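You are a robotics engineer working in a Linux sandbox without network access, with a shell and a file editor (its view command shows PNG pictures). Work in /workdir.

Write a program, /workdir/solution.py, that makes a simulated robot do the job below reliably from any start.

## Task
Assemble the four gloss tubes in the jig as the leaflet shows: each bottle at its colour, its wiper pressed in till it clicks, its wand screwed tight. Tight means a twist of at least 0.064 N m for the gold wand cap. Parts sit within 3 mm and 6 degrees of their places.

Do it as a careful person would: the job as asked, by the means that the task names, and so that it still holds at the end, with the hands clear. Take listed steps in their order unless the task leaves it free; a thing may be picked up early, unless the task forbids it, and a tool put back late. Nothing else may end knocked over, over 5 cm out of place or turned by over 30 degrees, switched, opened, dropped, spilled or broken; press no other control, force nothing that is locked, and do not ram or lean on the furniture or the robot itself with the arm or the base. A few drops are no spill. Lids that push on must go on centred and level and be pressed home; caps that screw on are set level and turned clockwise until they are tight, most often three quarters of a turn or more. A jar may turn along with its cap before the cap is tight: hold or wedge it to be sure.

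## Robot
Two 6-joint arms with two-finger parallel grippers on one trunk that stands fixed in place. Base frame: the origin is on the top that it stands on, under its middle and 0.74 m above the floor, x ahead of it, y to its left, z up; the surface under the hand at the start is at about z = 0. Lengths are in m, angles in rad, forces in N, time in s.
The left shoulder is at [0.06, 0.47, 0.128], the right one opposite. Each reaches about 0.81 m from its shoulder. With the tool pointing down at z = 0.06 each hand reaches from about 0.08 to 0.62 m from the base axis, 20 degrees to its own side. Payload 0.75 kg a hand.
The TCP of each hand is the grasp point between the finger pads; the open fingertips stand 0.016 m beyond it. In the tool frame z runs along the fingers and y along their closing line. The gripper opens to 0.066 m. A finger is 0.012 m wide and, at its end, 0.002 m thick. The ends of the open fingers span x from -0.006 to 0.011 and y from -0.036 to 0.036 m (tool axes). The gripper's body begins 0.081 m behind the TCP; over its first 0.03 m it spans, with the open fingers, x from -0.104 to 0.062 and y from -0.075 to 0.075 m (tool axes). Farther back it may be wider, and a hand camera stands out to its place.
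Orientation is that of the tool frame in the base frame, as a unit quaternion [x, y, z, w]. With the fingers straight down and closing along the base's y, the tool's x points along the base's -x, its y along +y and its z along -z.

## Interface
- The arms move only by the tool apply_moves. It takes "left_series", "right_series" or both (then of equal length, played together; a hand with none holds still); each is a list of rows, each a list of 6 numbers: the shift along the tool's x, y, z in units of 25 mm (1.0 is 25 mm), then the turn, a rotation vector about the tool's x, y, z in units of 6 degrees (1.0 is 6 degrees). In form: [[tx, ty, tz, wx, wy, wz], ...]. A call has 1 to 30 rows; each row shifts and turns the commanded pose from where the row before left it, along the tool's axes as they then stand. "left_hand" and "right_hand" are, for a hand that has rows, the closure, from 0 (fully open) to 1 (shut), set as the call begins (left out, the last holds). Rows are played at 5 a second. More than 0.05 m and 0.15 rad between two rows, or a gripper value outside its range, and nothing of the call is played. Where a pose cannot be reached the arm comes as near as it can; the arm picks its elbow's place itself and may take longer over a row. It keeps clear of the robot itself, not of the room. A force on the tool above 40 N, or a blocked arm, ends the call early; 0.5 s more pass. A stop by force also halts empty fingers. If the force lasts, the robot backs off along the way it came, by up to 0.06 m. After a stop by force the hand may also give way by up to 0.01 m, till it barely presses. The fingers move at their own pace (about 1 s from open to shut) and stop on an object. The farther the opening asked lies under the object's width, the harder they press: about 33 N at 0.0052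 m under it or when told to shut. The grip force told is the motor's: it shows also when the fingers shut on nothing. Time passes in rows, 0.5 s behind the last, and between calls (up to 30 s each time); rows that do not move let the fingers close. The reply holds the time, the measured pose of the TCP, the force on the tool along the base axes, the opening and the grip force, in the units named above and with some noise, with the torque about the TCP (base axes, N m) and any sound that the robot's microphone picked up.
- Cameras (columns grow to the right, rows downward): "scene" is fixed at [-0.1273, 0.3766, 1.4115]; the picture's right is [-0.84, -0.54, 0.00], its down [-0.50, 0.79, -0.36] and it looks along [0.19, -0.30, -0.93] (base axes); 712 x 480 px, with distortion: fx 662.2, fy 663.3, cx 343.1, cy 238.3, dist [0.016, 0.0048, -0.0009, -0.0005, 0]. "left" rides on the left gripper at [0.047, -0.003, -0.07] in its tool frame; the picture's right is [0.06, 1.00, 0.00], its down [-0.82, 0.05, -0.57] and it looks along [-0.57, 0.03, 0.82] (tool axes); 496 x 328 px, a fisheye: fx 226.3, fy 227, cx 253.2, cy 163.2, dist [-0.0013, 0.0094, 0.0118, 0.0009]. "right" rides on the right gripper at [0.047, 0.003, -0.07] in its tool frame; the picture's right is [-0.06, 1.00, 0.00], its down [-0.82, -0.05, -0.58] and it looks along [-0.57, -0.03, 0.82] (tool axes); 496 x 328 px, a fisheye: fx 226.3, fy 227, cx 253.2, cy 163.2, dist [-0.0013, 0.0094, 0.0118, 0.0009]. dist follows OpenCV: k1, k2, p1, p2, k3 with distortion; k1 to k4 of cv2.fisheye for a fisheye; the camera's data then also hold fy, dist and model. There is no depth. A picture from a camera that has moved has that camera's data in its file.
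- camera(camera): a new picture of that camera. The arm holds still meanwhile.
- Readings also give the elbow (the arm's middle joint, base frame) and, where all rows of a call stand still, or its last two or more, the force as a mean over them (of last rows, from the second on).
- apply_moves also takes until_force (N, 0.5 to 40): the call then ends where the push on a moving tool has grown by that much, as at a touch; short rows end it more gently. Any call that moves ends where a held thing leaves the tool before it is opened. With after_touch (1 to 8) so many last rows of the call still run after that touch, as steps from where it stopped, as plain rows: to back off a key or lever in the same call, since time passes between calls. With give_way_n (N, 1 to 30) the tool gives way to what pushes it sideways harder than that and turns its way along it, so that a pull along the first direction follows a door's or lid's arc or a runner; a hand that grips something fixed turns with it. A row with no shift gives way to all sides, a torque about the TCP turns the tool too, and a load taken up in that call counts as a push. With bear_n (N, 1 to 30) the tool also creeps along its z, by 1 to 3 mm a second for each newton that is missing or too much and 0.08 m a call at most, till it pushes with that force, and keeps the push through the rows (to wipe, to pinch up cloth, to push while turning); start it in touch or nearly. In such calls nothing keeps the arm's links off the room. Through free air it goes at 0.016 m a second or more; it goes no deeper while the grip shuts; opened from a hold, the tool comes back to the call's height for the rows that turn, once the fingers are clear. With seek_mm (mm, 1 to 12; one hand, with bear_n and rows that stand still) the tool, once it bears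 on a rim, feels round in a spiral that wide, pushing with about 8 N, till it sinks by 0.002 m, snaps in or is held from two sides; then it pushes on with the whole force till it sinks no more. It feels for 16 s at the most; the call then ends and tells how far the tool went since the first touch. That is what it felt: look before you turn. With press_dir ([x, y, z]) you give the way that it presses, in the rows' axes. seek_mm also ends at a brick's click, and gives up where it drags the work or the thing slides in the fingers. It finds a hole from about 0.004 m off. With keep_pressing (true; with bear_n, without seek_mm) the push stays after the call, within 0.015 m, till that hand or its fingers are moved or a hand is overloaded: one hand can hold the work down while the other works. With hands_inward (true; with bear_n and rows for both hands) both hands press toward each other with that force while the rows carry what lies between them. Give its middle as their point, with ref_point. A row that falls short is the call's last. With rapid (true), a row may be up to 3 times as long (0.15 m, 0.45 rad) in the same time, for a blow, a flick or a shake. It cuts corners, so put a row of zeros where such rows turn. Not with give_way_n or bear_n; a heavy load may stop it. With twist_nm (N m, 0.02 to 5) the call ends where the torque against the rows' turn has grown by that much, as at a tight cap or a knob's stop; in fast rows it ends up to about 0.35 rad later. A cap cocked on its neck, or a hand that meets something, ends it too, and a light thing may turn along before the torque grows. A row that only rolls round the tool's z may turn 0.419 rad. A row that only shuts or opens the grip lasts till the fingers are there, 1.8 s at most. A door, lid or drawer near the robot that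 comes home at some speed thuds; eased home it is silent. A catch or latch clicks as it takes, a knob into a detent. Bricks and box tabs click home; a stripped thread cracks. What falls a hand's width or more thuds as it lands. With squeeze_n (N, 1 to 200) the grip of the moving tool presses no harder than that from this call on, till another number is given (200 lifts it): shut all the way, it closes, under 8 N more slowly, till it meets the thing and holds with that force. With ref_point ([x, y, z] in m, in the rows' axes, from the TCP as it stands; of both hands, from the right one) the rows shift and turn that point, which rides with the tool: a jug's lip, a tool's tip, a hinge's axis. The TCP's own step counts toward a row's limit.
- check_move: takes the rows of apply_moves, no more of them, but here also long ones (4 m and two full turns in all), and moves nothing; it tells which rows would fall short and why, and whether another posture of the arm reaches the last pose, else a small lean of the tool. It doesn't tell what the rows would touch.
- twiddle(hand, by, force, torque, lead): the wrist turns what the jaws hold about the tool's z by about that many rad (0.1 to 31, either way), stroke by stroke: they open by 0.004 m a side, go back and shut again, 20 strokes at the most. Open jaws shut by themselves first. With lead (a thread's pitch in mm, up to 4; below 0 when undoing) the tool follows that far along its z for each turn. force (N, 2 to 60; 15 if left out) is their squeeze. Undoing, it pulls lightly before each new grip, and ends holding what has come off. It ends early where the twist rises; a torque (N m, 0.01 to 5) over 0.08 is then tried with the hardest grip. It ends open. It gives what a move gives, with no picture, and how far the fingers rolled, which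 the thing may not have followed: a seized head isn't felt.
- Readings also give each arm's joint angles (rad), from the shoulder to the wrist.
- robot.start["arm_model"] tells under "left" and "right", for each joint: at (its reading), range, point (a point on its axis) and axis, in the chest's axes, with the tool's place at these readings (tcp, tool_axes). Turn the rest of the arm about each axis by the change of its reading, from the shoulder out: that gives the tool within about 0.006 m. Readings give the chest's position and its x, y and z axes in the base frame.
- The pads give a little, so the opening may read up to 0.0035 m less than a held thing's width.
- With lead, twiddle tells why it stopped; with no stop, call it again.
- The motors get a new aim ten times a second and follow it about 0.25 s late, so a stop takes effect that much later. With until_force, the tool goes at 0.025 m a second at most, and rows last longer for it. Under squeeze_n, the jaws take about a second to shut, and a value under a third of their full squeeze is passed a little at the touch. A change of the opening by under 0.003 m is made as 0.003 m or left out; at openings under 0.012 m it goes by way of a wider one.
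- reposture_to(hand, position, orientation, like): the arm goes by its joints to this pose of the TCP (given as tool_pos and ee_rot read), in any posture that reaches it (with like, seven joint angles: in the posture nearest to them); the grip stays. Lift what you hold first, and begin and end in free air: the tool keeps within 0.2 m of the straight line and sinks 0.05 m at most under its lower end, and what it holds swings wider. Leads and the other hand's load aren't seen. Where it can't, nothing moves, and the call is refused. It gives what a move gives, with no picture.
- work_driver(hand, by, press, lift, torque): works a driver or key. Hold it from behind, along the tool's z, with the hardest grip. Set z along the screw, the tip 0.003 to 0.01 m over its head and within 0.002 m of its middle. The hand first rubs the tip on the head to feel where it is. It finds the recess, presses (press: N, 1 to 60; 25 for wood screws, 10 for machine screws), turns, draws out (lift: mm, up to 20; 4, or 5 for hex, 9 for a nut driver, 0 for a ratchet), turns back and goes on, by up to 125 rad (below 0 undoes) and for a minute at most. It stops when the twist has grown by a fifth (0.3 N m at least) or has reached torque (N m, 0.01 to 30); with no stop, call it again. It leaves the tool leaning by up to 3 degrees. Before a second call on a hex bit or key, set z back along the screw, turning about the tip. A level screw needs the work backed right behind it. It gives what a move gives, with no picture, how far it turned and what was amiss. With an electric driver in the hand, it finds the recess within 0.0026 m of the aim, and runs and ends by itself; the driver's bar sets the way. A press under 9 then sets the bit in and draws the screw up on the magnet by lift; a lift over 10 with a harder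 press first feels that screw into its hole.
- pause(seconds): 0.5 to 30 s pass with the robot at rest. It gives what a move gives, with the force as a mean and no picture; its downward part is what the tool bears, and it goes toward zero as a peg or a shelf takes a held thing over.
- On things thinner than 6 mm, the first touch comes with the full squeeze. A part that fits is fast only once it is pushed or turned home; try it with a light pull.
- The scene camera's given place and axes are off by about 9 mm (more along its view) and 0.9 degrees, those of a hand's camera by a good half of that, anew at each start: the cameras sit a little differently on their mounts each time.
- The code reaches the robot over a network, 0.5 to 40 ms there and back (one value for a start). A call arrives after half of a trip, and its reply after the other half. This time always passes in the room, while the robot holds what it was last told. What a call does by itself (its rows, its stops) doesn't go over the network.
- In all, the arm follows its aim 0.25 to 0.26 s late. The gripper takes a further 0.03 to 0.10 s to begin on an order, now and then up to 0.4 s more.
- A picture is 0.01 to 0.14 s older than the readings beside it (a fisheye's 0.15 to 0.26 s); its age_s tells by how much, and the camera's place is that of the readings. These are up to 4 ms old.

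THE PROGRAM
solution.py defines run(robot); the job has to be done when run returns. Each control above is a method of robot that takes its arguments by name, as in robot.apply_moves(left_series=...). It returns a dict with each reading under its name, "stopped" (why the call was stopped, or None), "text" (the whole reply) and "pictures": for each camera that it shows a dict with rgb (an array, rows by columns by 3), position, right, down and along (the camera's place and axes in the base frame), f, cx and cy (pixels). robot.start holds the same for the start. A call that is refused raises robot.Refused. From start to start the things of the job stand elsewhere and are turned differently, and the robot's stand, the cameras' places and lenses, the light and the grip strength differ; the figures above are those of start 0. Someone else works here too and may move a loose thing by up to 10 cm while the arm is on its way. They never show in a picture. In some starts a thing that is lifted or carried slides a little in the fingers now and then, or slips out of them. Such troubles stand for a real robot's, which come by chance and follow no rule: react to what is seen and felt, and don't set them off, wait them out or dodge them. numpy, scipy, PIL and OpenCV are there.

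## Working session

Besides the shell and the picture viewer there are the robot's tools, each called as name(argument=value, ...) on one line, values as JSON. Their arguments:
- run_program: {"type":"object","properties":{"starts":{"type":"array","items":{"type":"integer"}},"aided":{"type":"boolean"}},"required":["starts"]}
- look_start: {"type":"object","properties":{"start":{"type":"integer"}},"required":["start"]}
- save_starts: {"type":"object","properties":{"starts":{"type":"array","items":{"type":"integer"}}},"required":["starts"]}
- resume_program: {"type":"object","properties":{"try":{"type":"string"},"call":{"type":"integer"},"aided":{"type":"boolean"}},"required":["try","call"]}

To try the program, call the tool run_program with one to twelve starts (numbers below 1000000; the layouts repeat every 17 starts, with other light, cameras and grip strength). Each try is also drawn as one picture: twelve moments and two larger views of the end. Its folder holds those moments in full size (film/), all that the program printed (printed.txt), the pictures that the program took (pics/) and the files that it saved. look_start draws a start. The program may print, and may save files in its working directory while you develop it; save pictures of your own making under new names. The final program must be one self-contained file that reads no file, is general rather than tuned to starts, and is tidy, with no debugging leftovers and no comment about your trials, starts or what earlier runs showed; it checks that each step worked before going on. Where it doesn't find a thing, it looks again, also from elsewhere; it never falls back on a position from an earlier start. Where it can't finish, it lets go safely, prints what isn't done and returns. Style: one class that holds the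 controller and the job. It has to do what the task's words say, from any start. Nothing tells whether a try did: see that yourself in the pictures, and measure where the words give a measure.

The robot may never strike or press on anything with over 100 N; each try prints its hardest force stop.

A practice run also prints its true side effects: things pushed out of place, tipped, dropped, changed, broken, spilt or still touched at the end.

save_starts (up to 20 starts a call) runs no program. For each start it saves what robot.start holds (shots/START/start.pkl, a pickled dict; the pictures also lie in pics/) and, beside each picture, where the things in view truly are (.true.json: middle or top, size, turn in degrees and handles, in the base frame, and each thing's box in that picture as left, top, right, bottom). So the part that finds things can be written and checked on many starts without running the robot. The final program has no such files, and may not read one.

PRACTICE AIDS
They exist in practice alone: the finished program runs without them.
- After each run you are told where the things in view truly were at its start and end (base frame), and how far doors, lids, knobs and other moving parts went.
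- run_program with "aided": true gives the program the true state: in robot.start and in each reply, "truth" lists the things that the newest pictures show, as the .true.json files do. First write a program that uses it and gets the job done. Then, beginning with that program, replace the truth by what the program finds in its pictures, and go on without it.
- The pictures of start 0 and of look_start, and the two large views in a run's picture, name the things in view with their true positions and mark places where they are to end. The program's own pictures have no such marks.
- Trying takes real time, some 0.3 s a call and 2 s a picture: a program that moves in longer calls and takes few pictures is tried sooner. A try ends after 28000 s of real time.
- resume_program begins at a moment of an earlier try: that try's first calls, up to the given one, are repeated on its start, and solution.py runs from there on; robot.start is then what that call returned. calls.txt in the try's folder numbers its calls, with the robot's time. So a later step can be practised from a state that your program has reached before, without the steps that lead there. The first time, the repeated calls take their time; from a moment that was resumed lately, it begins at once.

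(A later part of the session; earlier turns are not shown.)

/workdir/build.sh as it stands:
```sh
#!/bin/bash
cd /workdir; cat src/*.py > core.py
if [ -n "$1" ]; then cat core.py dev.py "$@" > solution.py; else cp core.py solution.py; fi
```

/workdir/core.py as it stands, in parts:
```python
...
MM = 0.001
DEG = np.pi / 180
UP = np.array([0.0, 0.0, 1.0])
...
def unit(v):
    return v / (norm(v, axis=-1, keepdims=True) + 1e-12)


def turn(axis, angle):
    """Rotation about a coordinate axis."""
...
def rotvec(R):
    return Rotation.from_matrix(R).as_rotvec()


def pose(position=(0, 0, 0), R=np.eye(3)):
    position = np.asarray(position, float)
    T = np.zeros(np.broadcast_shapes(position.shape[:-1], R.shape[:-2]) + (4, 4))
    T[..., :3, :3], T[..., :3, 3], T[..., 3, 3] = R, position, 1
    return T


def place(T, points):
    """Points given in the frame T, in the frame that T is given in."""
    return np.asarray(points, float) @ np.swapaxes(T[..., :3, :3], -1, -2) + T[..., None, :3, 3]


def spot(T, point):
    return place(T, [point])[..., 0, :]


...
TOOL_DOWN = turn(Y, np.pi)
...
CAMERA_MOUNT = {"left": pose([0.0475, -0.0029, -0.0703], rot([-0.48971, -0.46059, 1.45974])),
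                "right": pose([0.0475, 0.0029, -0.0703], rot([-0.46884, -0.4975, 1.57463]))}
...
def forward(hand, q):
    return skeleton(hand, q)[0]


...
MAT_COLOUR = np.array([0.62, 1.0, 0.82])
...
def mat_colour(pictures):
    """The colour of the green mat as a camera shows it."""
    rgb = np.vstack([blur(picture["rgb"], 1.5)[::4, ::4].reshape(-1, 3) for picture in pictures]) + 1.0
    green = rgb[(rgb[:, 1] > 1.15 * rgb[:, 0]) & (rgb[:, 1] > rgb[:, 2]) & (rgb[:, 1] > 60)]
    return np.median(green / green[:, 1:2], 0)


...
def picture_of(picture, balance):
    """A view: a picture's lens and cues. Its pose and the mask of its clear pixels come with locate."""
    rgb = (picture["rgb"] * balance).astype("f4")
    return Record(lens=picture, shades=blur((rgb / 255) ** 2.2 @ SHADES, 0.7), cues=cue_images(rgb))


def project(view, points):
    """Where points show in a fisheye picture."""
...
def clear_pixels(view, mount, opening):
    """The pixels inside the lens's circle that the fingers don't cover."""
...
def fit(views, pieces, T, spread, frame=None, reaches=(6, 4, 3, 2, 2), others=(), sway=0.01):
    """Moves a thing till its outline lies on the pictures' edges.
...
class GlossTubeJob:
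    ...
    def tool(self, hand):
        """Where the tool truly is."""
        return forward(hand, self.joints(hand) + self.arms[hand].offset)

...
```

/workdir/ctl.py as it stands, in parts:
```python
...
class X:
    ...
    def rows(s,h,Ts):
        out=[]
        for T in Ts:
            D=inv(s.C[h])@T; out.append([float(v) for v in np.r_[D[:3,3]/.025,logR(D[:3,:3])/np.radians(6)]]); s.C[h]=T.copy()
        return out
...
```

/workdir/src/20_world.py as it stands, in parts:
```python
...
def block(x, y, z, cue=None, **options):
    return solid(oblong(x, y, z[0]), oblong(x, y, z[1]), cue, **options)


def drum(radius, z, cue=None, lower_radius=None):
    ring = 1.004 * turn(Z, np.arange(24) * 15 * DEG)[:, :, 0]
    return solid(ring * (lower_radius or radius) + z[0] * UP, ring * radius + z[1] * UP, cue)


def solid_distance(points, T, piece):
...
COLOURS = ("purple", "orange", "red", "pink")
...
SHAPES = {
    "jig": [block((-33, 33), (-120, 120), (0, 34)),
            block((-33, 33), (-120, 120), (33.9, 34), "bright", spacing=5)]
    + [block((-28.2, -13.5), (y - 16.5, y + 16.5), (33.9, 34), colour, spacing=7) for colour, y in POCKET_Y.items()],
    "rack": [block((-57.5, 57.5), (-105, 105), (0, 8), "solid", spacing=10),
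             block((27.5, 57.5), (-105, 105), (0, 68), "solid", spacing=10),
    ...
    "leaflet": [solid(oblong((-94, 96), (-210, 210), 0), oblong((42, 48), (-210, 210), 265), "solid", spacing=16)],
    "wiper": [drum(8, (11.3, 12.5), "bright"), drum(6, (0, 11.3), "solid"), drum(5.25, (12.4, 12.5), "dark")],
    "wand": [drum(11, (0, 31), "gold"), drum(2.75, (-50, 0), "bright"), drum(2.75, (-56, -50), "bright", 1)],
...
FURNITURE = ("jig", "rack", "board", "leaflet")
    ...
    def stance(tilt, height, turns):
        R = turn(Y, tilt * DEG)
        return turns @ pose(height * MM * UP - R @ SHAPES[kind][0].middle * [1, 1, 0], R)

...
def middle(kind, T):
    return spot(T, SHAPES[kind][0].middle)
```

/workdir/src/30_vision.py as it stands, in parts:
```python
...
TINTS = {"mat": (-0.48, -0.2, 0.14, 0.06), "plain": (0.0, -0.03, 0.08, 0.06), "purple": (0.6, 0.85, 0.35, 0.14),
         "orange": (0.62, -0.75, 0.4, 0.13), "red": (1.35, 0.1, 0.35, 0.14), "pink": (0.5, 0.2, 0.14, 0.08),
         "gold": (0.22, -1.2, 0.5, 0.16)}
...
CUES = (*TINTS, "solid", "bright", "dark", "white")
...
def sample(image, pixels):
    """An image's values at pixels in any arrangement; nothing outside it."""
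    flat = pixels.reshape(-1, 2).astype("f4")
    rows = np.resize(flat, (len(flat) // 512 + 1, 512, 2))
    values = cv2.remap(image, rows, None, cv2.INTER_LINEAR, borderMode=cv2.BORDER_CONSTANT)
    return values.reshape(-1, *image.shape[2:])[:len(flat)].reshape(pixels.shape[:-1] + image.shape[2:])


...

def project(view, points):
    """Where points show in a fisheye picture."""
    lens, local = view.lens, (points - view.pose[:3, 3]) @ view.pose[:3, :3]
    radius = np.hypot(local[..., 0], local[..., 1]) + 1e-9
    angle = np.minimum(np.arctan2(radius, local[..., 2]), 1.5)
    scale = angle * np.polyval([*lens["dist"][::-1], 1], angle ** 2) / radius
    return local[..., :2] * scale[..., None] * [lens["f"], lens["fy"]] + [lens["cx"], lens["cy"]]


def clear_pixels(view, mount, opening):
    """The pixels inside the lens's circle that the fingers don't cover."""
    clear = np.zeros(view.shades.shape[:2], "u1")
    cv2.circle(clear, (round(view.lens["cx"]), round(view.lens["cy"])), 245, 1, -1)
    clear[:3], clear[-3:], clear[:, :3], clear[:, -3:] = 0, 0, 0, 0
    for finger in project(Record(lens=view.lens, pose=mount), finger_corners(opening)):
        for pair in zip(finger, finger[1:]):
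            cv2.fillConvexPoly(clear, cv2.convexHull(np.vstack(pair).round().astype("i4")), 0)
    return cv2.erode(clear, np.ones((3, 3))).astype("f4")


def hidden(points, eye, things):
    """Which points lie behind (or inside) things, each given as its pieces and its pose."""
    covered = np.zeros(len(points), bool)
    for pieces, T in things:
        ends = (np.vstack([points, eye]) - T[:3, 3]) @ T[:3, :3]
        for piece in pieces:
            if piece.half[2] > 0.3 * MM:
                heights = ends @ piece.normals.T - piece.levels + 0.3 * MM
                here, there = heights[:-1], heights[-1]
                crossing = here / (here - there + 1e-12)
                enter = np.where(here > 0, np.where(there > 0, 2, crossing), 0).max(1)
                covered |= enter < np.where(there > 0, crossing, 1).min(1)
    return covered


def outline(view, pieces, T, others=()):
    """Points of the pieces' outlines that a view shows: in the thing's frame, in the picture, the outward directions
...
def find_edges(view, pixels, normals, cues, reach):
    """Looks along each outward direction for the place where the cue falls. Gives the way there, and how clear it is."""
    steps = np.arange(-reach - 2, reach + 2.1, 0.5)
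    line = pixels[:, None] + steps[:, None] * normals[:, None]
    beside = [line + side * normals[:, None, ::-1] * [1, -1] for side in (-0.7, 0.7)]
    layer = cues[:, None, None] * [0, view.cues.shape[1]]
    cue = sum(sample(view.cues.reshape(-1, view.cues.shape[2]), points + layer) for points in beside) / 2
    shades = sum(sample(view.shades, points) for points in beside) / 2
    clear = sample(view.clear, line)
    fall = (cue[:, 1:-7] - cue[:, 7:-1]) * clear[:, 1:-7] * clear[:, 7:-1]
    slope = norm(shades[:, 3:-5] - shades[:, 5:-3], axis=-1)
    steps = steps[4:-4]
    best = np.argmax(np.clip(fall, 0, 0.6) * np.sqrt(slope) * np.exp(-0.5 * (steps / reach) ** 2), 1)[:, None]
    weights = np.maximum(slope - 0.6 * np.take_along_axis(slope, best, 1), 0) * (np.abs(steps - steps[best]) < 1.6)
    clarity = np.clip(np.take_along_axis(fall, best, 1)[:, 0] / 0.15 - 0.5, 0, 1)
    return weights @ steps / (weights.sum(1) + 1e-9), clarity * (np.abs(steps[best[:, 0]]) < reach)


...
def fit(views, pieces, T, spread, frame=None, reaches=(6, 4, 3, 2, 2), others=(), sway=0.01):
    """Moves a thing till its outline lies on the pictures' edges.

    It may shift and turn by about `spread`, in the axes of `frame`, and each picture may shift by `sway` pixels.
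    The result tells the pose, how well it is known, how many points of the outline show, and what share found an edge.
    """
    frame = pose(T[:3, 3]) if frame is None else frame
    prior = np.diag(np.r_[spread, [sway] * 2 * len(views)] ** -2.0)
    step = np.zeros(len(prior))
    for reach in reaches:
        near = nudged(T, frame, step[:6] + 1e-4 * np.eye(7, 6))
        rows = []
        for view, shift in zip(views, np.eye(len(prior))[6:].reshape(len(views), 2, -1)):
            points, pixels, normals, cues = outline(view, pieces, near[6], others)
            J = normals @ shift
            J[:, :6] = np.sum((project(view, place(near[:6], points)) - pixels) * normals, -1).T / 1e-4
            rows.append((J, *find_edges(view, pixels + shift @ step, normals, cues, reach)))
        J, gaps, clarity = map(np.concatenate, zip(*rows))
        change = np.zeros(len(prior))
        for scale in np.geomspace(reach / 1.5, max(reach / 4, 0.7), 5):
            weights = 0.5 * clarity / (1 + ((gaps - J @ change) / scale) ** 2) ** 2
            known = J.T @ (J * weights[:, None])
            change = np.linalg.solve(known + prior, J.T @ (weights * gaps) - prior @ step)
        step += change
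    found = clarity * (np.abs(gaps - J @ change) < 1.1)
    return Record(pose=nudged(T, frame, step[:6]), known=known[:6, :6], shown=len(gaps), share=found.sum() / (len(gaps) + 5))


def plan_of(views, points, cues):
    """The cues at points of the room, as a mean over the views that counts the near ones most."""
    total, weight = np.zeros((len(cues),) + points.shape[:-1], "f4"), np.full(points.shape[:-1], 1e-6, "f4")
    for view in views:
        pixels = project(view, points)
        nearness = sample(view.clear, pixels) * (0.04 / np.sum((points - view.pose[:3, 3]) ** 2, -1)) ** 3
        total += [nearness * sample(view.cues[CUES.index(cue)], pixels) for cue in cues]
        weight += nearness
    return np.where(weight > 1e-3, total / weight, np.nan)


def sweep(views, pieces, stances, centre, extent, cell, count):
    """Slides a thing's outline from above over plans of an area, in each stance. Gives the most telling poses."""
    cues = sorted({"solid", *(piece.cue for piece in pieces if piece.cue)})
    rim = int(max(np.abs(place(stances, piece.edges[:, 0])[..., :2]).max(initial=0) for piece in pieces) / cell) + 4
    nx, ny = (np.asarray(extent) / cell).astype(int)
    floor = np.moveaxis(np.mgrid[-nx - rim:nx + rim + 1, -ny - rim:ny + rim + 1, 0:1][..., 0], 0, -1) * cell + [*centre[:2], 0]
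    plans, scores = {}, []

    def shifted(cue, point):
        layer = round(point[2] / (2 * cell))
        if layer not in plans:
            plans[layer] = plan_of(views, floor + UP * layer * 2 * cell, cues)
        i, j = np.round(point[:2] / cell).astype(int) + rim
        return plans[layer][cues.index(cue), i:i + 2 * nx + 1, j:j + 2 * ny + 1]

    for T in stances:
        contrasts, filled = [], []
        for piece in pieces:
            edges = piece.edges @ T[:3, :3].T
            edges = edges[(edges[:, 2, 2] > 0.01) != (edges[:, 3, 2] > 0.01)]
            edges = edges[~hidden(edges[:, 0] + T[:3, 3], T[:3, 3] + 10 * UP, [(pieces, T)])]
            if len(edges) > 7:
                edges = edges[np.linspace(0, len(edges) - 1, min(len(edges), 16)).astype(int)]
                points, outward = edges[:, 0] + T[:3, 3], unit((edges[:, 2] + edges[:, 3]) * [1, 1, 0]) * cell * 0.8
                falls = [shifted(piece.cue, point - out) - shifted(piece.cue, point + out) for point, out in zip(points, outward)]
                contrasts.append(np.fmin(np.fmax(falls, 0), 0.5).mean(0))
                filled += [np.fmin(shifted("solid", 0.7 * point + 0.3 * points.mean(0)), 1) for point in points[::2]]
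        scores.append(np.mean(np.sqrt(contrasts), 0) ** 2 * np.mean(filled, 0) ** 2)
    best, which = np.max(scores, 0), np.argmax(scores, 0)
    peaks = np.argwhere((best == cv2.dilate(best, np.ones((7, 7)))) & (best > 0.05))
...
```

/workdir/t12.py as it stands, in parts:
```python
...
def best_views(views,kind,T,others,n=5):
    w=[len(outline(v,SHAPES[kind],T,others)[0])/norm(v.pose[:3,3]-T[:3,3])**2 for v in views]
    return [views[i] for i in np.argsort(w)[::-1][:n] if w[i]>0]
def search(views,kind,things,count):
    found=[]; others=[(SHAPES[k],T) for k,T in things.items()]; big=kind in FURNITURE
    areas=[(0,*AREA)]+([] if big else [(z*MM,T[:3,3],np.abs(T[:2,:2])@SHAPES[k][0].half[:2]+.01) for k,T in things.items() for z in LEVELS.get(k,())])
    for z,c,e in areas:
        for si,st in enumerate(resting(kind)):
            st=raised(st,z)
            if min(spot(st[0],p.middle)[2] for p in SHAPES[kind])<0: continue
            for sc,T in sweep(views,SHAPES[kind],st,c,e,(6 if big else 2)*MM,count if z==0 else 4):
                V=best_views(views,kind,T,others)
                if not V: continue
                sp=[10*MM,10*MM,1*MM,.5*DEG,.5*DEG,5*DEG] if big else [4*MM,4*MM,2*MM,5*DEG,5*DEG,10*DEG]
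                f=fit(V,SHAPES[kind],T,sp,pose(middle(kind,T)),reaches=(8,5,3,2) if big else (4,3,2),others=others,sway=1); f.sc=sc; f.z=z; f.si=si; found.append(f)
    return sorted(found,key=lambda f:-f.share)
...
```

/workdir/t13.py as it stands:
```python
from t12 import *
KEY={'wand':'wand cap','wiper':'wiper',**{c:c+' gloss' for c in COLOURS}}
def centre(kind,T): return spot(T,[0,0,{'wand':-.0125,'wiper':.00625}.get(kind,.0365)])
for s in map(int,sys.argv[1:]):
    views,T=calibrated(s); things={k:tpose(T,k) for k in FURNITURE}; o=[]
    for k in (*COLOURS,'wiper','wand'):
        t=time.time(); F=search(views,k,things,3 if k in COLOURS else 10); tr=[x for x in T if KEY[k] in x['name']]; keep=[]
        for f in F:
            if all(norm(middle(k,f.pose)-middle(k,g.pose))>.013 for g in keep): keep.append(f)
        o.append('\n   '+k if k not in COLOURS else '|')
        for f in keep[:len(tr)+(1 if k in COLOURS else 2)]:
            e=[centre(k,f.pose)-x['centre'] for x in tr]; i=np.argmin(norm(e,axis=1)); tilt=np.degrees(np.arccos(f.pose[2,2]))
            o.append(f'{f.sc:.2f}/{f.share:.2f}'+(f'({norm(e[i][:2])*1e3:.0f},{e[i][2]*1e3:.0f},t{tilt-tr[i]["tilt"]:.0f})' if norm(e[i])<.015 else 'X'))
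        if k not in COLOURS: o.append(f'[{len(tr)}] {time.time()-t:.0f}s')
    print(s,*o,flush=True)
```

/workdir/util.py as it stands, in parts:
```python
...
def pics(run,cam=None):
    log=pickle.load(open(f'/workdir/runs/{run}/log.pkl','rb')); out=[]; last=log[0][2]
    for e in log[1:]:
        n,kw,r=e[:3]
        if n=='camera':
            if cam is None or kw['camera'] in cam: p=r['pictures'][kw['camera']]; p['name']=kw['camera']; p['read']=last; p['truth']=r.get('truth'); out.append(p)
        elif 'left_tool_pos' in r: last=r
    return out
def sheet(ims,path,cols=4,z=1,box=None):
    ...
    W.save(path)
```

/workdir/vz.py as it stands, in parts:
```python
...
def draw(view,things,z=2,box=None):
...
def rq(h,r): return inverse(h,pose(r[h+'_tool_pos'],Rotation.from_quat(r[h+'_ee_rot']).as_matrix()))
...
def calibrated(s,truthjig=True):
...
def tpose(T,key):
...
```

```bash
cd /workdir && cat viz/o1.txt viz/o2.txt | sed 's/0\././g'
```

```text
17 | .33/.69(3,-1,t1) .11/.54X | .16/.80X .32/.76(4,-1,t0) | .36/.74(1,0,t1) .19/.53X | .28/.71(3,-2,t1) .10/.46X 
   wiper .37/.87(1,-0,t1) .30/.85(1,1,t1) .35/.69(2,2,t1) .16/.61(2,-1,t96) .17/.48X .14/.45X [4] 14s 
   wand .22/.87(1,-0,t0) .31/.86(1,-1,t1) .28/.80(2,0,t1) .34/.76(2,2,t1) .13/.73X .13/.64X [4] 12s
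18 | .34/.65(3,-2,t0) .18/.51X | .35/.69(0,-1,t0) .14/.55X | .29/.70(4,-2,t1) .21/.40X | .29/.63(2,-2,t1) .15/.46X 
   wiper .16/.91(0,3,t1) .30/.89(1,1,t3) .23/.86(0,3,t2) .10/.75X .19/.69(2,3,t1) .20/.64X [4] 52s 
   wand .28/.89(1,1,t-0) .24/.74(1,0,t-2) .26/.72(1,3,t2) .17/.71X .18/.50(9,2,t4) .17/.49X [4] 34s
19 | .31/.65(2,-2,t0) .14/.57X | .28/.67(1,-1,t1) .19/.51X | .27/.62(1,-2,t2) .20/.53X | .32/.67(4,-3,t1) .11/.41X 
   wiper .26/.90(2,2,t2) .18/.87(1,2,t0) .21/.85(1,3,t0) .17/.81(2,1,t1) .16/.78X .14/.67X [4] 44s 
   wand .16/.80X .23/.80(1,2,t2) .29/.79(4,-0,t-1) .34/.75(2,2,t0) .19/.72(3,-1,t1) .13/.64X [4] 31s
26 | .36/.65(1,0,t0) .19/.49X | .38/.72(1,-2,t0) .17/.55X | .36/.60(2,-1,t1) .22/.38X | .32/.66(2,-1,t1) .10/.40X 
   wiper .38/.91(1,2,t1) .36/.87(1,1,t2) .15/.84X .36/.83(0,1,t2) .24/.70(0,1,t1) .17/.56X [4] 14s 
   wand .30/.77(1,0,t1) .28/.76(1,-1,t-1) .25/.76(1,0,t0) .28/.75(0,-0,t1) .14/.59X .14/.58X [4] 13s
27 | .32/.64(2,-3,t1) .11/.48X | .13/.67X .31/.67(0,-1,t1) | .32/.63(1,-2,t1) .18/.52X | .29/.72(1,-2,t0) .12/.41X 
   wiper .24/.88(3,2,t2) .15/.86X .14/.85(3,1,t1) .24/.85(2,0,t1) .13/.78X .14/.77X [4] 59s 
   wand .14/.88X .22/.86(1,0,t1) .22/.81(1,2,t3) .27/.69(4,0,t2) .13/.67X .14/.53X [4] 45s
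28 | .36/.68(2,-1,t1) .18/.48X | .19/.80X .10/.55X | .37/.69(2,-2,t2) .20/.37X | .29/.65(1,-1,t0) .10/.40X 
   wiper .25/.91(2,2,t1) .40/.90(2,1,t1) .39/.86(1,-0,t0) .16/.78X .26/.76(2,2,t2) .10/.62X [4] 40s 
   wand .32/.82(1,1,t1) .27/.75(3,2,t2) .32/.71(1,1,t2) .28/.68(0,1,t-1) .21/.54(13,2,t2) .17/.50X [4] 22s
```

```bash
cd /workdir && kill -- -$(cat /tmp/bash_jobs.1000/1482d3d76fd9/pid); sleep 1; free -m | head -2; cat > t14.py <<'E'
from t12 import *
import cProfile,pstats
KEY={'wand':'wand cap','wiper':'wiper',**{c:c+' gloss' for c in COLOURS}}
def centre(kind,T): return spot(T,[0,0,{'wand':-.0125,'wiper':.00625}.get(kind,.0365)])
def crop(v,k,T,r=30,z=3):
    u=np.round(project(v,middle(k,T))).astype(int); im=np.pad(draw(v,[(SHAPES[k],T)],z),((r*z,)*2,(r*z,)*2,(0,0))); return im[u[1]*z:(u[1]+2*r)*z,u[0]*z:(u[0]+2*r)*z]
if __name__=='__main__':
  ims=[]; pr=cProfile.Profile(); pr.enable()
  for s in (27,28):
    views,T=calibrated(s); things={k:tpose(T,k) for k in FURNITURE}; others=[(SHAPES[k],T) for k,T in things.items()]
    for k in ('orange','wiper','wand'):
        F=search(views,k,things,3 if k in COLOURS else 10); tr=[x for x in T if KEY[k] in x['name']]; n=0
        for f in F:
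            if min(norm(centre(k,f.pose)-x['centre']) for x in tr)>.015 and n<2:
                n+=1; print(s,k,f.z,f.si,round(f.sc,2),round(f.share,2),f.shown,f.pose[:3,3]*1e3); ims+=[crop(v,k,f.pose) for v in (best_views(views,k,f.pose,others)*2)[:2]]
  pr.disable(); pstats.Stats(pr).sort_stats('tottime').print_stats(8)
  util.sheet(ims,'viz/a.png',cols=8)
E
OMP_NUM_THREADS=1 python t14.py | cut -c1-150 | grep -v '^$'
```

```text
               total        used        free      shared  buff/cache   available
Mem:            3984         327        3474          13         402        3657
27 orange 0.006 0 0.13 0.67 531 [306.22 293.12   5.77]
27 orange 0.016 0 0.11 0.52 558 [306.22 293.42   9.17]
27 wiper 0 1 0.15 0.86 30 [285.05  63.39   5.93]
27 wiper 0 2 0.13 0.78 44 [393.54 276.35  12.5 ]
27 wand 0 0 0.14 0.88 118 [295.7  -23.    11.38]
27 wand 0 0 0.13 0.67 354 [ 421.41 -293.99   11.19]
28 orange 0 0 0.19 0.8 368 [-56.26 321.49  -1.91]
28 orange 0.006 0 0.1 0.55 548 [220.86 282.31   6.08]
28 wiper 0 2 0.16 0.78 85 [130.26 360.88  13.09]
28 wiper 0.006 2 0.18 0.65 146 [129.86 361.53  17.71]
28 wand 0 0 0.17 0.5 660 [ 134.06 -120.89   10.81]
28 wand 0.008 0 0.1 0.47 214 [ 241.66 -197.26   18.32]
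         9032514 function calls (9032345 primitive calls) in 328.482 seconds
   Ordered by: internal time
   List reduced from 540 to 8 due to restriction <8>
   ncalls  tottime  percall  cumtime  percall filename:lineno(function)
    46890   57.118    0.001   65.755    0.001 /workdir/core.py:318(project)
       74   56.143    0.759  240.206    3.246 /workdir/core.py:432(sweep)
   345640   36.248    0.000   36.248    0.000 {method 'reduce' of 'numpy.ufunc' objects}
     4382   26.706    0.006   26.706    0.006 {method 'argmax' of 'numpy.ndarray' objects}
    67384   26.149    0.000   26.149    0.000 {remap}
      202   17.912    0.089  113.354    0.561 /workdir/core.py:421(plan_of)
    16816   15.257    0.001   23.441    0.001 /workdir/core.py:338(hidden)
    33806   15.253    0.000   15.253    0.000 {built-in method numpy.array}
```

View /workdir/viz/a.png

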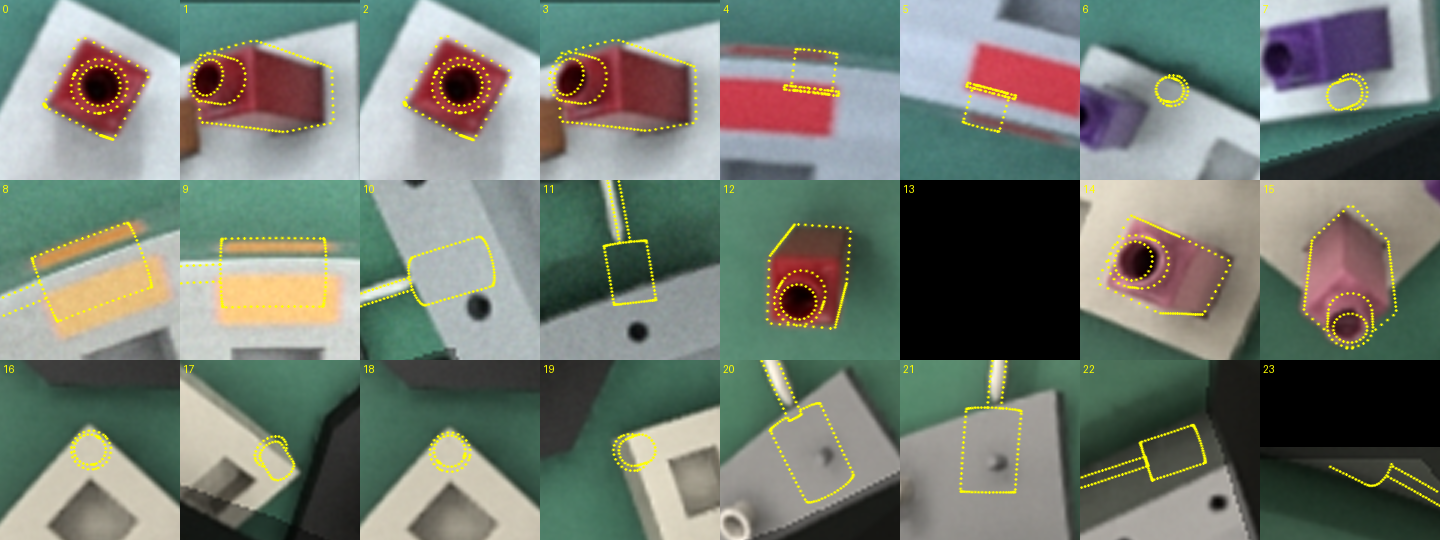

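```bash
cd /workdir && python - <<'E'
s=open('src/30_vision.py').read()
a=s.index('def project('); b=s.index('def clear_pixels')
s=s[:a]+'''def project(view, points):
    """Where points show in a fisheye picture."""
    lens, T = view.lens, view.pose.astype(points.dtype)
    x, y, z = np.moveaxis((points - T[:3, 3]) @ T[:3, :3], -1, 0)
    radius = np.sqrt(x * x + y * y) + 1e-9
    angle = np.minimum(np.arctan2(radius, z), 1.5)
    scale = angle * np.polyval(np.array([*lens["dist"][::-1], 1], points.dtype), angle * angle) / radius
    return np.stack([x * scale * lens["f"] + lens["cx"], y * scale * lens["fy"] + lens["cy"]], -1)


'''+s[b:]
s=s.replace('''        for piece in pieces:
            if piece.half[2] > 0.3 * MM:
                heights = ends @ piece.normals.T - piece.levels + 0.3 * MM
                here, there = heights[:-1], heights[-1]
''','''        for piece in pieces:
            heights = ends @ piece.normals.T - piece.levels + 0.3 * MM
            if piece.half[2] > 0.3 * MM and heights.min(0).max() < 0:
                here, there = heights[:-1], heights[-1]
''')
a=s.index('def plan_of('); 
s=s[:a]+'''def plan_of(views, points, cues):
    """The cues at points of the room, as a mean over the views that counts the near ones most."""
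    total = np.zeros((len(cues) + 1,) + points.shape[:-1], "f4")
    for view in views:
        squares = np.sum((points - view.pose[:3, 3].astype("f4")) ** 2, -1)
        near = squares < 0.42 ** 2
        if near.any():
            pixels = project(view, points[near])
            weight = sample(view.clear, pixels) * (0.04 / squares[near]) ** 3
            total[:, near] += [weight * sample(view.cues[CUES.index(cue)], pixels) for cue in cues] + [weight]
    return dict(zip(cues, total[:-1] / np.where(total[-1] > 1e-3, total[-1], np.nan)))


def sweep(views, pieces, stances, centre, extent, cell, count):
    """Slides a thing's outline from above over plans of an area, in each stance. Gives the most telling poses."""
    cues = sorted({"solid", *(piece.cue for piece in pieces if piece.cue)})
    rim = int(max(np.abs(place(stances, piece.edges[:, 0])[..., :2]).max(initial=0) for piece in pieces) / cell) + 4
    nx, ny = (np.asarray(extent) / cell).astype(int)
    floor = np.moveaxis(np.mgrid[-nx - rim:nx + rim + 1, -ny - rim:ny + rim + 1, 0:1][..., 0], 0, -1) * cell + [*centre[:2], 0]
    plans, best, which = {}, np.zeros((2 * nx + 1, 2 * ny + 1), "f4"), 0

    def shifted(cue, point):
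        layer = round(point[2] / (2 * cell))
        if layer not in plans:
            plans[layer] = plan_of(views, (floor + UP * layer * 2 * cell).astype("f4"), cues)
        i, j = np.round(point[:2] / cell).astype(int) + rim
        return plans[layer][cue][i:i + 2 * nx + 1, j:j + 2 * ny + 1]

    for number, T in enumerate(stances):
        marks = []
        for piece in pieces:
            edges = piece.edges @ T[:3, :3].T
            edges = edges[(edges[:, 2, 2] > 0.01) != (edges[:, 3, 2] > 0.01)]
            edges = edges[~hidden(edges[:, 0] + T[:3, 3], T[:3, 3] + 10 * UP, [(pieces, T)])]
            if len(edges) > 7:
                edges = edges[np.linspace(0, len(edges) - 1, min(len(edges), 16)).astype(int)]
                points, outward = edges[:, 0] + T[:3, 3], unit((edges[:, 2] + edges[:, 3]) * [1, 1, 0]) * cell * 0.8
                fall = sum(np.fmin(np.fmax(shifted(piece.cue, point - out) - shifted(piece.cue, point + out), 0), 0.5)
                           for point, out in zip(points, outward)) / len(points)
                fill = sum(np.fmin(shifted(piece.cue if piece.cue in TINTS else "solid", 0.7 * point + 0.3 * points.mean(0)), 1)
                           for point in points[::2]) / len(points[::2])
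                marks.append(np.sqrt(fall) * fill)
        score = (sum(marks) / len(marks)) ** 2 * (0.5 + 0.5 * np.min(marks, 0) / (np.max(marks, 0) + 1e-6))
        best, which = np.maximum(score, best), np.where(score > best, number, which)
    peaks = np.argwhere((best == cv2.dilate(best, np.ones((7, 7)))) & (best > 0.04))
    peaks = sorted(map(tuple, peaks), key=lambda peak: -best[peak])[:count]
    return [(best[peak], pose(floor[rim:, rim:][peak]) @ stances[which[peak]]) for peak in peaks]
'''
s=s.replace('''            rows.append((J, *find_edges(view, pixels + shift @ step, normals, cues, reach)))
        J, gaps, clarity = map(np.concatenate, zip(*rows))''','''            rows.append((J, *find_edges(view, pixels + shift @ step, normals, cues, reach)))
        J, gaps, clarity = map(np.concatenate, zip(*rows))''')
s=s.replace('''    clarity = np.clip(np.take_along_axis(fall, best, 1)[:, 0] / 0.15 - 0.5, 0, 1)''','''    clarity = np.clip(np.take_along_axis(fall, best, 1)[:, 0] / 0.15 - 0.5, 0, 1)''')
open('src/30_vision.py','w').write(s)
s=open('src/20_world.py').read()
s=s.replace('''drum(5.25, (12.4, 12.5), "dark")],''','''drum(5.25, (12.4, 12.5), "dark"),
              drum(3, (0, 0.1), "dark")],''')
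s=s.replace('''"wiper": [drum(8, (11.3, 12.5), "bright"), drum(6, (0, 11.3), "solid"),''','''"wiper": [drum(8, (11.3, 12.5), "bright"), drum(6, (0, 11.3), "solid"),''')
open('src/20_world.py','w').write(s)
s=open('t12.py').read()
s=s.replace("    w=[len(outline(v,SHAPES[kind],T,others)[0])/norm(v.pose[:3,3]-T[:3,3])**2 for v in views]","""    P=place(T,np.vstack([p.edges[::7,0] for p in SHAPES[kind]]))
    w=[np.mean(sample(v.clear,project(v,P))*~hidden(P,v.pose[:3,3],others))/norm(v.pose[:3,3]-T[:3,3])**2 for v in views]""")
s=s.replace("(6 if big else 2)*MM","(6 if big else 2 if kind=='wiper' else 2.5)*MM")
s=s.replace("                V=best_views","""                if not big and min(solid_distance(middle(kind,T),To,p) for P,To in others for p in P)<2*MM: continue
                V=best_views""")
open('t12.py','w').write(s)
s=open('t13.py').read()
s=s.replace("keep=[]","keep=[]; F.sort(key=lambda f:-f.share*f.sc**.5)")
open('t13.py','w').write(s)
E
./build.sh; export OMP_NUM_THREADS=1; (timeout 550 python t13.py 17 18 19 20 21 22 23 24 25 > viz/o1.txt & timeout 550 python t13.py 26 27 28 29 30 31 32 33 > viz/o2.txt; wait); cat viz/o1.txt viz/o2.txt | sed 's/0\././g'
```

```text
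17 | .22/.69(3,-1,t1) .05/.22X | .22/.75(4,-1,t0) | .27/.59(1,1,t0) .04/.19X | .18/.72(3,-3,t1) 
   wiper .36/.87(1,-0,t1) .27/.85(1,1,t1) .32/.69(2,2,t1) .16/.37X .13/.38X .10/.41X [4] 14s 
   wand .27/.85(1,-1,t1) .28/.76(2,2,t1) .20/.86(1,-0,t0) .21/.80(1,0,t1) .08/.62X .08/.51(3,1,t3) [4] 11s
18 | .18/.62(3,-3,t0) .05/.23X | .21/.69(0,-1,t0) | .14/.71(4,-2,t1) .04/.17X | .18/.62(2,-3,t1) 
   wiper .30/.89(1,1,t3) .23/.86(0,3,t2) .17/.91(1,6,t2) .15/.90(1,3,t1) .17/.42X .18/.38X [4] 7s 
   wand .20/.91(1,1,t-0) .20/.73(1,3,t2) .24/.64(1,-0,t-0) .09/.79(1,2,t1) .07/.49X .08/.43(7,8,t1) [4] 6s
19 | .15/.66(2,-3,t1) .04/.20X | .17/.66(1,-1,t1) .04/.23X | .16/.64(1,-1,t0) .06/.18X | .17/.79(3,-3,t1) 
   wiper .26/.90(2,2,t2) .21/.86(2,2,t0) .18/.86(2,1,t0) .17/.78(2,1,t1) .14/.46X .15/.41X [4] 7s 
   wand .26/.79(4,-0,t-1) .25/.74(2,2,t0) .18/.79(1,2,t2) .10/.73(3,1,t2) .08/.50X .08/.48(14,2,t4) [4] 5s
20 | .16/.67(1,-1,t1) | .19/.66(2,-2,t1) .05/.22X | .22/.72(1,-1,t1) .06/.17X | .24/.65(1,-1,t1) 
   wiper .37/.87(1,2,t1) .30/.89(1,1,t1) .20/.85(1,2,t0) .20/.75(2,1,t1) .17/.45X .17/.40X [4] 7s 
   wand .32/.82(2,-0,t2) .19/.80(1,-1,t-2) .22/.70(4,-0,t-0) .22/.65(4,-1,t0) .10/.50(12,-0,t-0) .08/.54X [4] 5s
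21 | .16/.60(3,-5,t1) .08/.31(5,9,t4) | .15/.74(4,-2,t1) | .12/.68(4,-1,t0) .04/.14X | .16/.71(2,-2,t0) 
   wiper .40/.82(2,1,t1) .15/.76(2,1,t0) .14/.78(3,1,t1) .15/.67(5,2,t3) .13/.46X .16/.39X [4] 7s 
   wand .21/.72(6,1,t1) .19/.76(1,0,t0) .12/.76(5,1,t1) .09/.74(5,1,t2) .07/.47X .05/.43X [4] 5s
22 | .12/.36(7,-4,t5) .05/.22(2,9,t5) | .16/.61(3,-2,t0) .07/.35(10,8,t2) | .12/.45(3,-3,t2) | .07/.77(4,-3,t0) 
   wiper .39/.88(0,-0,t2) .36/.89(1,-0,t2) .28/.79(0,1,t1) .31/.74(0,-0,t2) .15/.40X .15/.40X [4] 7s 
   wand .28/.94(1,1,t0) .23/.80(2,-0,t2) .22/.76(2,1,t1) .22/.72(0,1,t2) .07/.51X .08/.35(2,1,t1) [4] 5s
23 | .19/.62(1,-2,t1) | .21/.72(0,-2,t1) | .19/.57(1,-2,t0) .04/.21X | .23/.74(2,-2,t1) .04/.28X 
   wiper .26/.90(1,1,t1) .25/.85(1,2,t2) .29/.78(2,3,t1) .24/.66(0,1,t1) .11/.50X .16/.39X [4] 7s 
   wand .25/.83(2,-0,t-1) .21/.90(1,-1,t-2) .26/.73(3,2,t2) .27/.68(1,-1,t0) .07/.54X .08/.45X [4] 5s
24 | .24/.70(2,-2,t1) .04/.19X | .22/.73(1,-1,t1) | .21/.60(2,1,t1) .04/.26X | .17/.62(1,-2,t1) 
   wiper .31/.87(1,2,t1) .30/.81(1,1,t1) .27/.84(1,1,t1) .24/.78(2,2,t1) .17/.48X .16/.41X [4] 9s 
   wand .25/.79(4,2,t1) .27/.71(2,1,t5) .27/.69(4,1,t2) .17/.79(2,-0,t-1) .11/.52X .08/.50X [4] 8s
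25 | .16/.61(3,-4,t1) .04/.19X | .19/.63(2,-1,t1) .05/.25X | .21/.64(3,-3,t1) .05/.05X | .18/.53(2,-2,t1) 
   wiper .43/.84(0,2,t1) .36/.89(3,1,t3) .31/.88(2,1,t0) .15/.67(4,1,t-1) .16/.38X .12/.41X [4] 10s 
   wand .27/.80(2,-1,t1) .20/.86(2,-1,t1) .18/.89(1,0,t1) .28/.72(4,0,t3) .07/.48X .09/.41X [4] 8s
26 | .26/.66(1,0,t0) .05/.18X | .27/.69(1,-2,t1) | .25/.58(2,-1,t1) .04/.20X | .17/.66(2,-1,t1) 
   wiper .39/.91(1,2,t1) .36/.87(1,1,t2) .35/.83(0,1,t2) .23/.70(0,1,t1) .15/.40X .17/.33X [4] 14s 
   wand .24/.76(1,-0,t1) .23/.77(1,0,t0) .22/.76(1,0,t2) .22/.77(1,-0,t-1) .07/.55X .07/.49X [4] 9s
27 | .29/.64(1,-3,t1) .05/.24X | .21/.67(0,-1,t1) .06/.51X | .22/.63(1,-2,t1) .05/.25X | .17/.72(1,-2,t0) .04/.29X 
   wiper .23/.88(3,2,t2) .24/.85(2,0,t1) .14/.86(3,1,t1) .20/.70(4,2,t2) .14/.41X .13/.41X [4] 7s 
   wand .18/.82(1,1,t3) .25/.69(5,0,t3) .17/.84(1,-0,t1) .12/.71(1,1,t2) .07/.64X .07/.51(2,1,t5) [4] 6s
28 | .21/.69(2,-2,t1) .05/.23X | .22/.73(0,-0,t1) .06/.17X | .21/.67(2,-2,t2) .06/.36X | .18/.58(1,-3,t1) 
   wiper .40/.90(2,1,t1) .39/.88(1,-0,t0) .24/.89(2,2,t1) .25/.75(1,2,t2) .16/.40X .15/.40X [4] 7s 
   wand .30/.82(1,1,t1) .25/.79(2,3,t2) .25/.72(2,1,t2) .20/.67(0,1,t-1) .07/.40X .08/.38(3,3,t5) [4] 6s
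29 | .16/.62(2,-3,t1) .05/.23X | .16/.73(1,-1,t0) | .17/.60(2,-4,t1) .05/.23X | .14/.79(2,-3,t1) .04/.23X 
   wiper .33/.85(1,2,t1) .32/.74(0,2,t1) .30/.69(1,1,t1) .26/.65(1,1,t1) .15/.49X .17/.45X [4] 8s 
   wand .27/.76(2,1,t1) .21/.85(1,1,t2) .20/.66(1,-1,t1) .16/.73(0,1,t4) .07/.46X .07/.43X [4] 6s
30 | .20/.62(2,-2,t0) .04/.22X | .25/.72(1,-1,t0) .04/.20X | .19/.62(2,-0,t0) .04/.15X | .19/.68(1,-3,t1) 
   wiper .40/.87(1,0,t2) .39/.87(0,0,t2) .41/.77(1,-0,t1) .31/.83(1,1,t1) .16/.47X .16/.44X [4] 7s 
   wand .30/.83(1,-0,t5) .32/.78(1,-0,t0) .17/.75(1,0,t1) .13/.67(2,-1,t2) .08/.44X .08/.43X [4] 5s
31 | .16/.60(2,-2,t1) .04/.05X | .19/.60(3,-3,t0) .06/.30(7,7,t2) | .20/.59(4,-3,t1) .05/.24X | .15/.72(3,-3,t1) 
   wiper .29/.92(0,-1,t2) .25/.85(2,-0,t2) .23/.84(0,0,t2) .27/.72(2,0,t1) .16/.38X .16/.37X [4] 7s 
   wand .22/.89(1,-1,t0) .23/.85(1,-0,t2) .23/.75(4,-1,t-0) .19/.71(2,1,t-0) .07/.48X .07/.45X [4] 5s
32 | .21/.58(5,-1,t1) .04/.22X | .18/.62(3,-0,t2) .05/.30X | .16/.46(4,1,t2) .05/.29X | .10/.58(3,-2,t2) 
   wiper .38/.91(0,0,t1) .37/.84(0,1,t3) .34/.77(0,0,t2) .35/.74(2,1,t2) .18/.40X .16/.41X [4] 7s 
   wand .31/.82(2,1,t1) .27/.83(0,-1,t1) .28/.67(1,-0,t2) .21/.74(1,-0,t2) .08/.48X .08/.46X [4] 6s
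33 | .21/.68(1,-2,t1) .04/.13X | .20/.69(1,-2,t0) | .20/.66(0,-0,t2) .04/.18X | .21/.78(2,-3,t1) 
   wiper .36/.91(4,0,t2) .33/.91(4,0,t2) .22/.87(3,0,t1) .28/.72(1,0,t2) .13/.38X .15/.34X [4] 9s 
   wand .27/.80(0,-0,t2) .21/.81(6,-1,t1) .17/.80(2,-2,t-1) .25/.63(1,-1,t3) .08/.52X .08/.47X [4] 8s
```

```bash
cd /workdir
cat >> vz.py <<'E'
CAL3={'left':([-.0042,-.0059,.0071,.027,-.0139,-.0619],[4.2,1.2,-3.5]),'right':([.0203,.0043,-.0076,-.0492,0,-.0723],[5.6,-2.2,-5.7])}
def old_views(run):
    P=util.pics(run,('left','right')); out=[]
    bal={h:MAT_COLOUR/mat_colour([p for p in P if p['name']==h]) for h in {p['name'] for p in P}}
    for p in P:
        h=p['name']; v=picture_of(p,bal[h]); M=pose(np.array(CAL3[h][1])*MM)@CAMERA_MOUNT[h]; v.tool=forward(h,rq(h,p['read'])+CAL3[h][0]); v.pose=v.tool@M; v.clear=clear_pixels(v,M,p['read'][h+'_grip_width']); v.truth=p['truth']; out.append(v)
    return out
def crop(v,k,T,r=45,z=4,pieces=None):
    u=np.round(project(v,middle(k,T))).astype(int).clip(0,[495,327]); im=np.pad(draw(v,[(pieces or SHAPES[k],T)],z),((r*z,)*2,(r*z,)*2,(0,0))); return im[u[1]*z:(u[1]+2*r)*z,u[0]*z:(u[0]+2*r)*z]
E
python - <<'E'
from vz import *
A=old_views('007_start3'); B=old_views('008_start3'); ims=[]
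def go(v,k,T,r=45,z=4):
    f=fit([v],SHAPES[k],T,[4*MM]*3+[3*DEG,3*DEG,8*DEG],pose(middle(k,T)),reaches=(10,7,5,3,2,2)); print(k,(f.pose-T)[:3,3]*1e3,rotvec(f.pose[:3,:3]@T[:3,:3].T)/DEG,f.shown,round(f.share,2)); ims.append(crop(v,k,f.pose,r,z))
go(A[0],'orange',pose([.2555,.291,.006],turn(Z,5*DEG)))
go(A[1],'orange',A[1].tool@pose([.0035,0,.064],TOOL_DOWN),60,3)
go(A[4],'orange',pose([.276,.044,.010]))
go(A[5],'purple',pose([.314,.360,.006],turn(Z,5*DEG)))
go(A[10],'wiper',pose([.164,-.044,0]),20,9)
go(A[13],'wiper',A[13].tool@pose([.0035,0,.0245],TOOL_DOWN),20,9)
go(A[20],'wiper',pose([.276,-.014,.073]),20,9)
go(A[20],'purple',pose([.276,-.014,.01]))
R=turn(Z,-55*DEG)@turn(Y,90*DEG)
go(B[0],'wand',pose([.366,-.36,.011],R)@pose([0,0,.0125]),60,3)
H=pose([.0035,0,.01],turn(Y,(180-62)*DEG))@pose([0,0,-.0155])
go(B[2],'wand',B[2].tool@H,60,3); go(B[3],'wand',B[3].tool@H,60,3); go(B[14],'wand',pose([.276,-.014,.079]),60,3)
util.sheet(ims,'viz/a.png',cols=4)
E
```

```text
orange [-0.91  0.6  -2.73] [ 0.69 -0.11 -0.85] 130 0.6
orange [-1.42 -0.81 -2.52] [-1.28  0.38 -1.42] 112 0.64
orange [ 0.58 -1.27  0.49] [-1.28 -1.9   0.55] 134 0.55
purple [-1.9  -2.31 -2.59] [-1.43  0.82 -0.49] 131 0.43
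wiper [ 0.17 -0.08 -1.71] [ 0.13  0.01 -0.05] 61 0.76
wiper [-0.73 -0.61 -0.58] [ 1.71 -0.67  0.11] 47 0.59
wiper [0.26 0.88 2.83] [ 0.76 -0.23 -0.12] 60 0.75
purple [-0.33  2.71  0.84] [0.17 0.88 0.75] 131 0.45
wand [2.13 0.65 0.65] [-0.09 -0.2   0.46] 142 0.82
wand [-0.29  0.05  0.46] [ 0.7   0.43 -0.5 ] 103 0.92
wand [-0.06 -0.23 -0.4 ] [ 0.49  0.69 -0.69] 103 0.73
wand [ 0.5  -1.75 -1.13] [0.15 0.31 1.69] 134 0.54
```

View /workdir/viz/a.png

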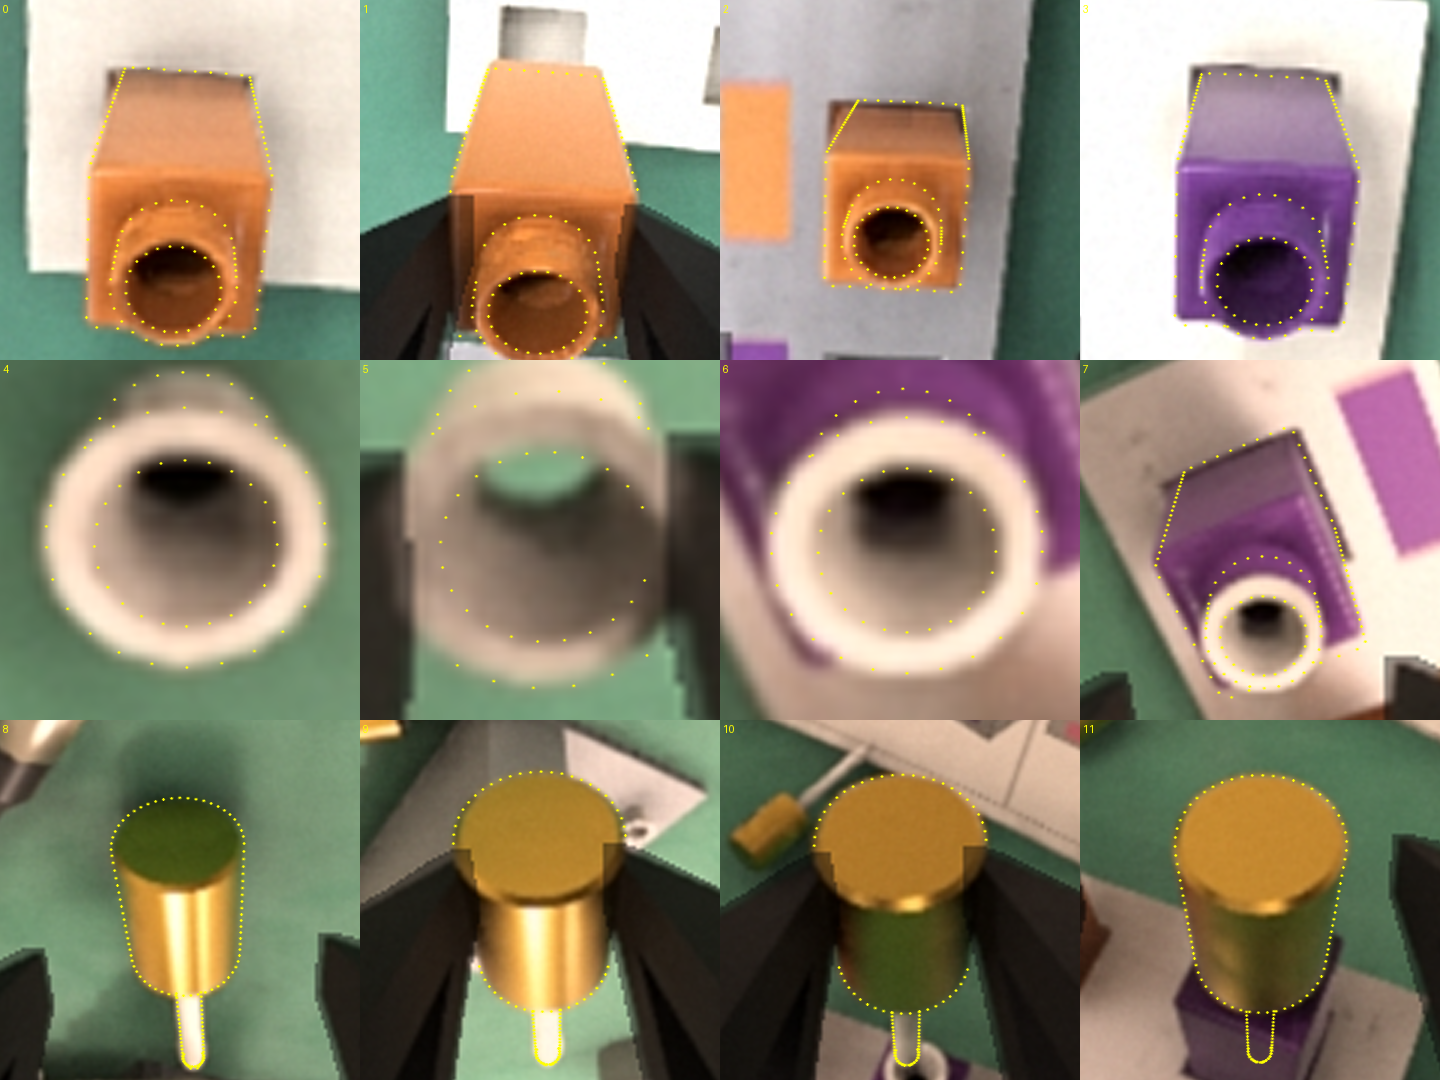

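```bash
cd /workdir && cat > t15.py <<'E'
from vz import *
A=old_views('007_start3')
J=[(SHAPES['jig'],pose([.268,.073,0])),(SHAPES['board'],pose([.285,.326,0],turn(Z,5*DEG)))]
obs=[(A[0],'orange',pose([.2555,.291,.006],turn(Z,5*DEG)),J),(A[1],'orange',A[1].tool@pose([.0035,0,.064],TOOL_DOWN),[]),(A[4],'orange',pose([.276,.044,.010]),J),(A[5],'purple',pose([.314,.360,.006],turn(Z,5*DEG)),J),(A[6],'purple',A[6].tool@pose([.0035,0,.064],TOOL_DOWN),[]),(A[9],'purple',pose([.276,-.014,.010]),J),(A[9],'orange',pose([.276,.044,.010]),J),(A[3],'orange',pose([.276,.044,.010]),J)]
def shape(k,w,hb,rn,rb,z0): return [block((-w,w),(-w,w),(z0,hb),k,spacing=2),drum(rn,(hb,73),k),drum(rb,(72.9,73),'dark')]
def score(d,show=None):
    s=0
    for v,k,T,o in obs:
        P=shape(k,*d); f=fit([v],P,T,[4*MM]*3+[1*DEG,1*DEG,8*DEG],pose(middle(k,T)),reaches=(8,5,3,2),others=o)
        pts,px,n,cu=outline(v,P,f.pose,o); g,c=find_edges(v,px,n,cu,3); s+=(c*np.exp(-g*g/.5)).sum()/len(g)
        if show is not None: print((f.pose-T)[:3,3]*1e3,rotvec(f.pose[:3,:3]@T[:3,:3].T)/DEG,round(f.share,2)); show.append(crop(v,k,f.pose,45,4,P))
    return s
d=[12,62,8,6,0]
for it in range(2):
  for i,vals in enumerate([np.arange(11.4,12.3,.15),np.arange(58,65,1),np.arange(6.8,8.3,.25),np.arange(5.6,6.7,.15),np.arange(-3,4,1)]):
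    sc=[score(d[:i]+[x]+d[i+1:]) for x in vals]; d[i]=vals[np.argmax(sc)]
    if it: print(i,vals,np.array(sc))
ims=[]; score(d,ims); util.sheet(ims,'viz/a.png',cols=4)
E
python t15.py
```

```text
0 [11.4  11.55 11.7  11.85 12.   12.15 12.3 ] [4.1  4.23 4.22 4.12 3.96 3.84 3.78]
1 [58 59 60 61 62 63 64] [3.51 3.7  3.85 4.07 4.23 4.19 4.13]
2 [6.8  7.05 7.3  7.55 7.8  8.05 8.3 ] [3.64 3.72 3.88 4.13 4.23 4.22 4.1 ]
3 [5.6  5.75 5.9  6.05 6.2  6.35 6.5  6.65] [3.48 3.65 3.91 4.16 4.23 4.09 3.84 3.54]
4 [-3 -2 -1  0  1  2  3] [4.21 4.23 4.23 4.22 4.18 4.14 4.07]
[-1.33  1.02  0.03] [-0.18  0.11 -0.91] 0.66
[-1.56  1.68 -1.33] [ 0.09  0.44 -0.82] 0.79
[-1.03  1.36  2.85] [ 0.25 -0.49 -0.24] 0.52
[-1.63  0.14 -0.03] [-0.29  0.33 -0.26] 0.54
[-1.17 -0.05  0.84] [ 0.37  0.32 -0.53] 0.82
[-2.02  1.29  6.82] [0.3  0.2  0.56] 0.55
[-1.37  0.05  3.67] [-0.08  0.01  0.7 ] 0.48
[-0.7   0.46  0.13] [ 0.22  0.21 -0.08] 0.62
```

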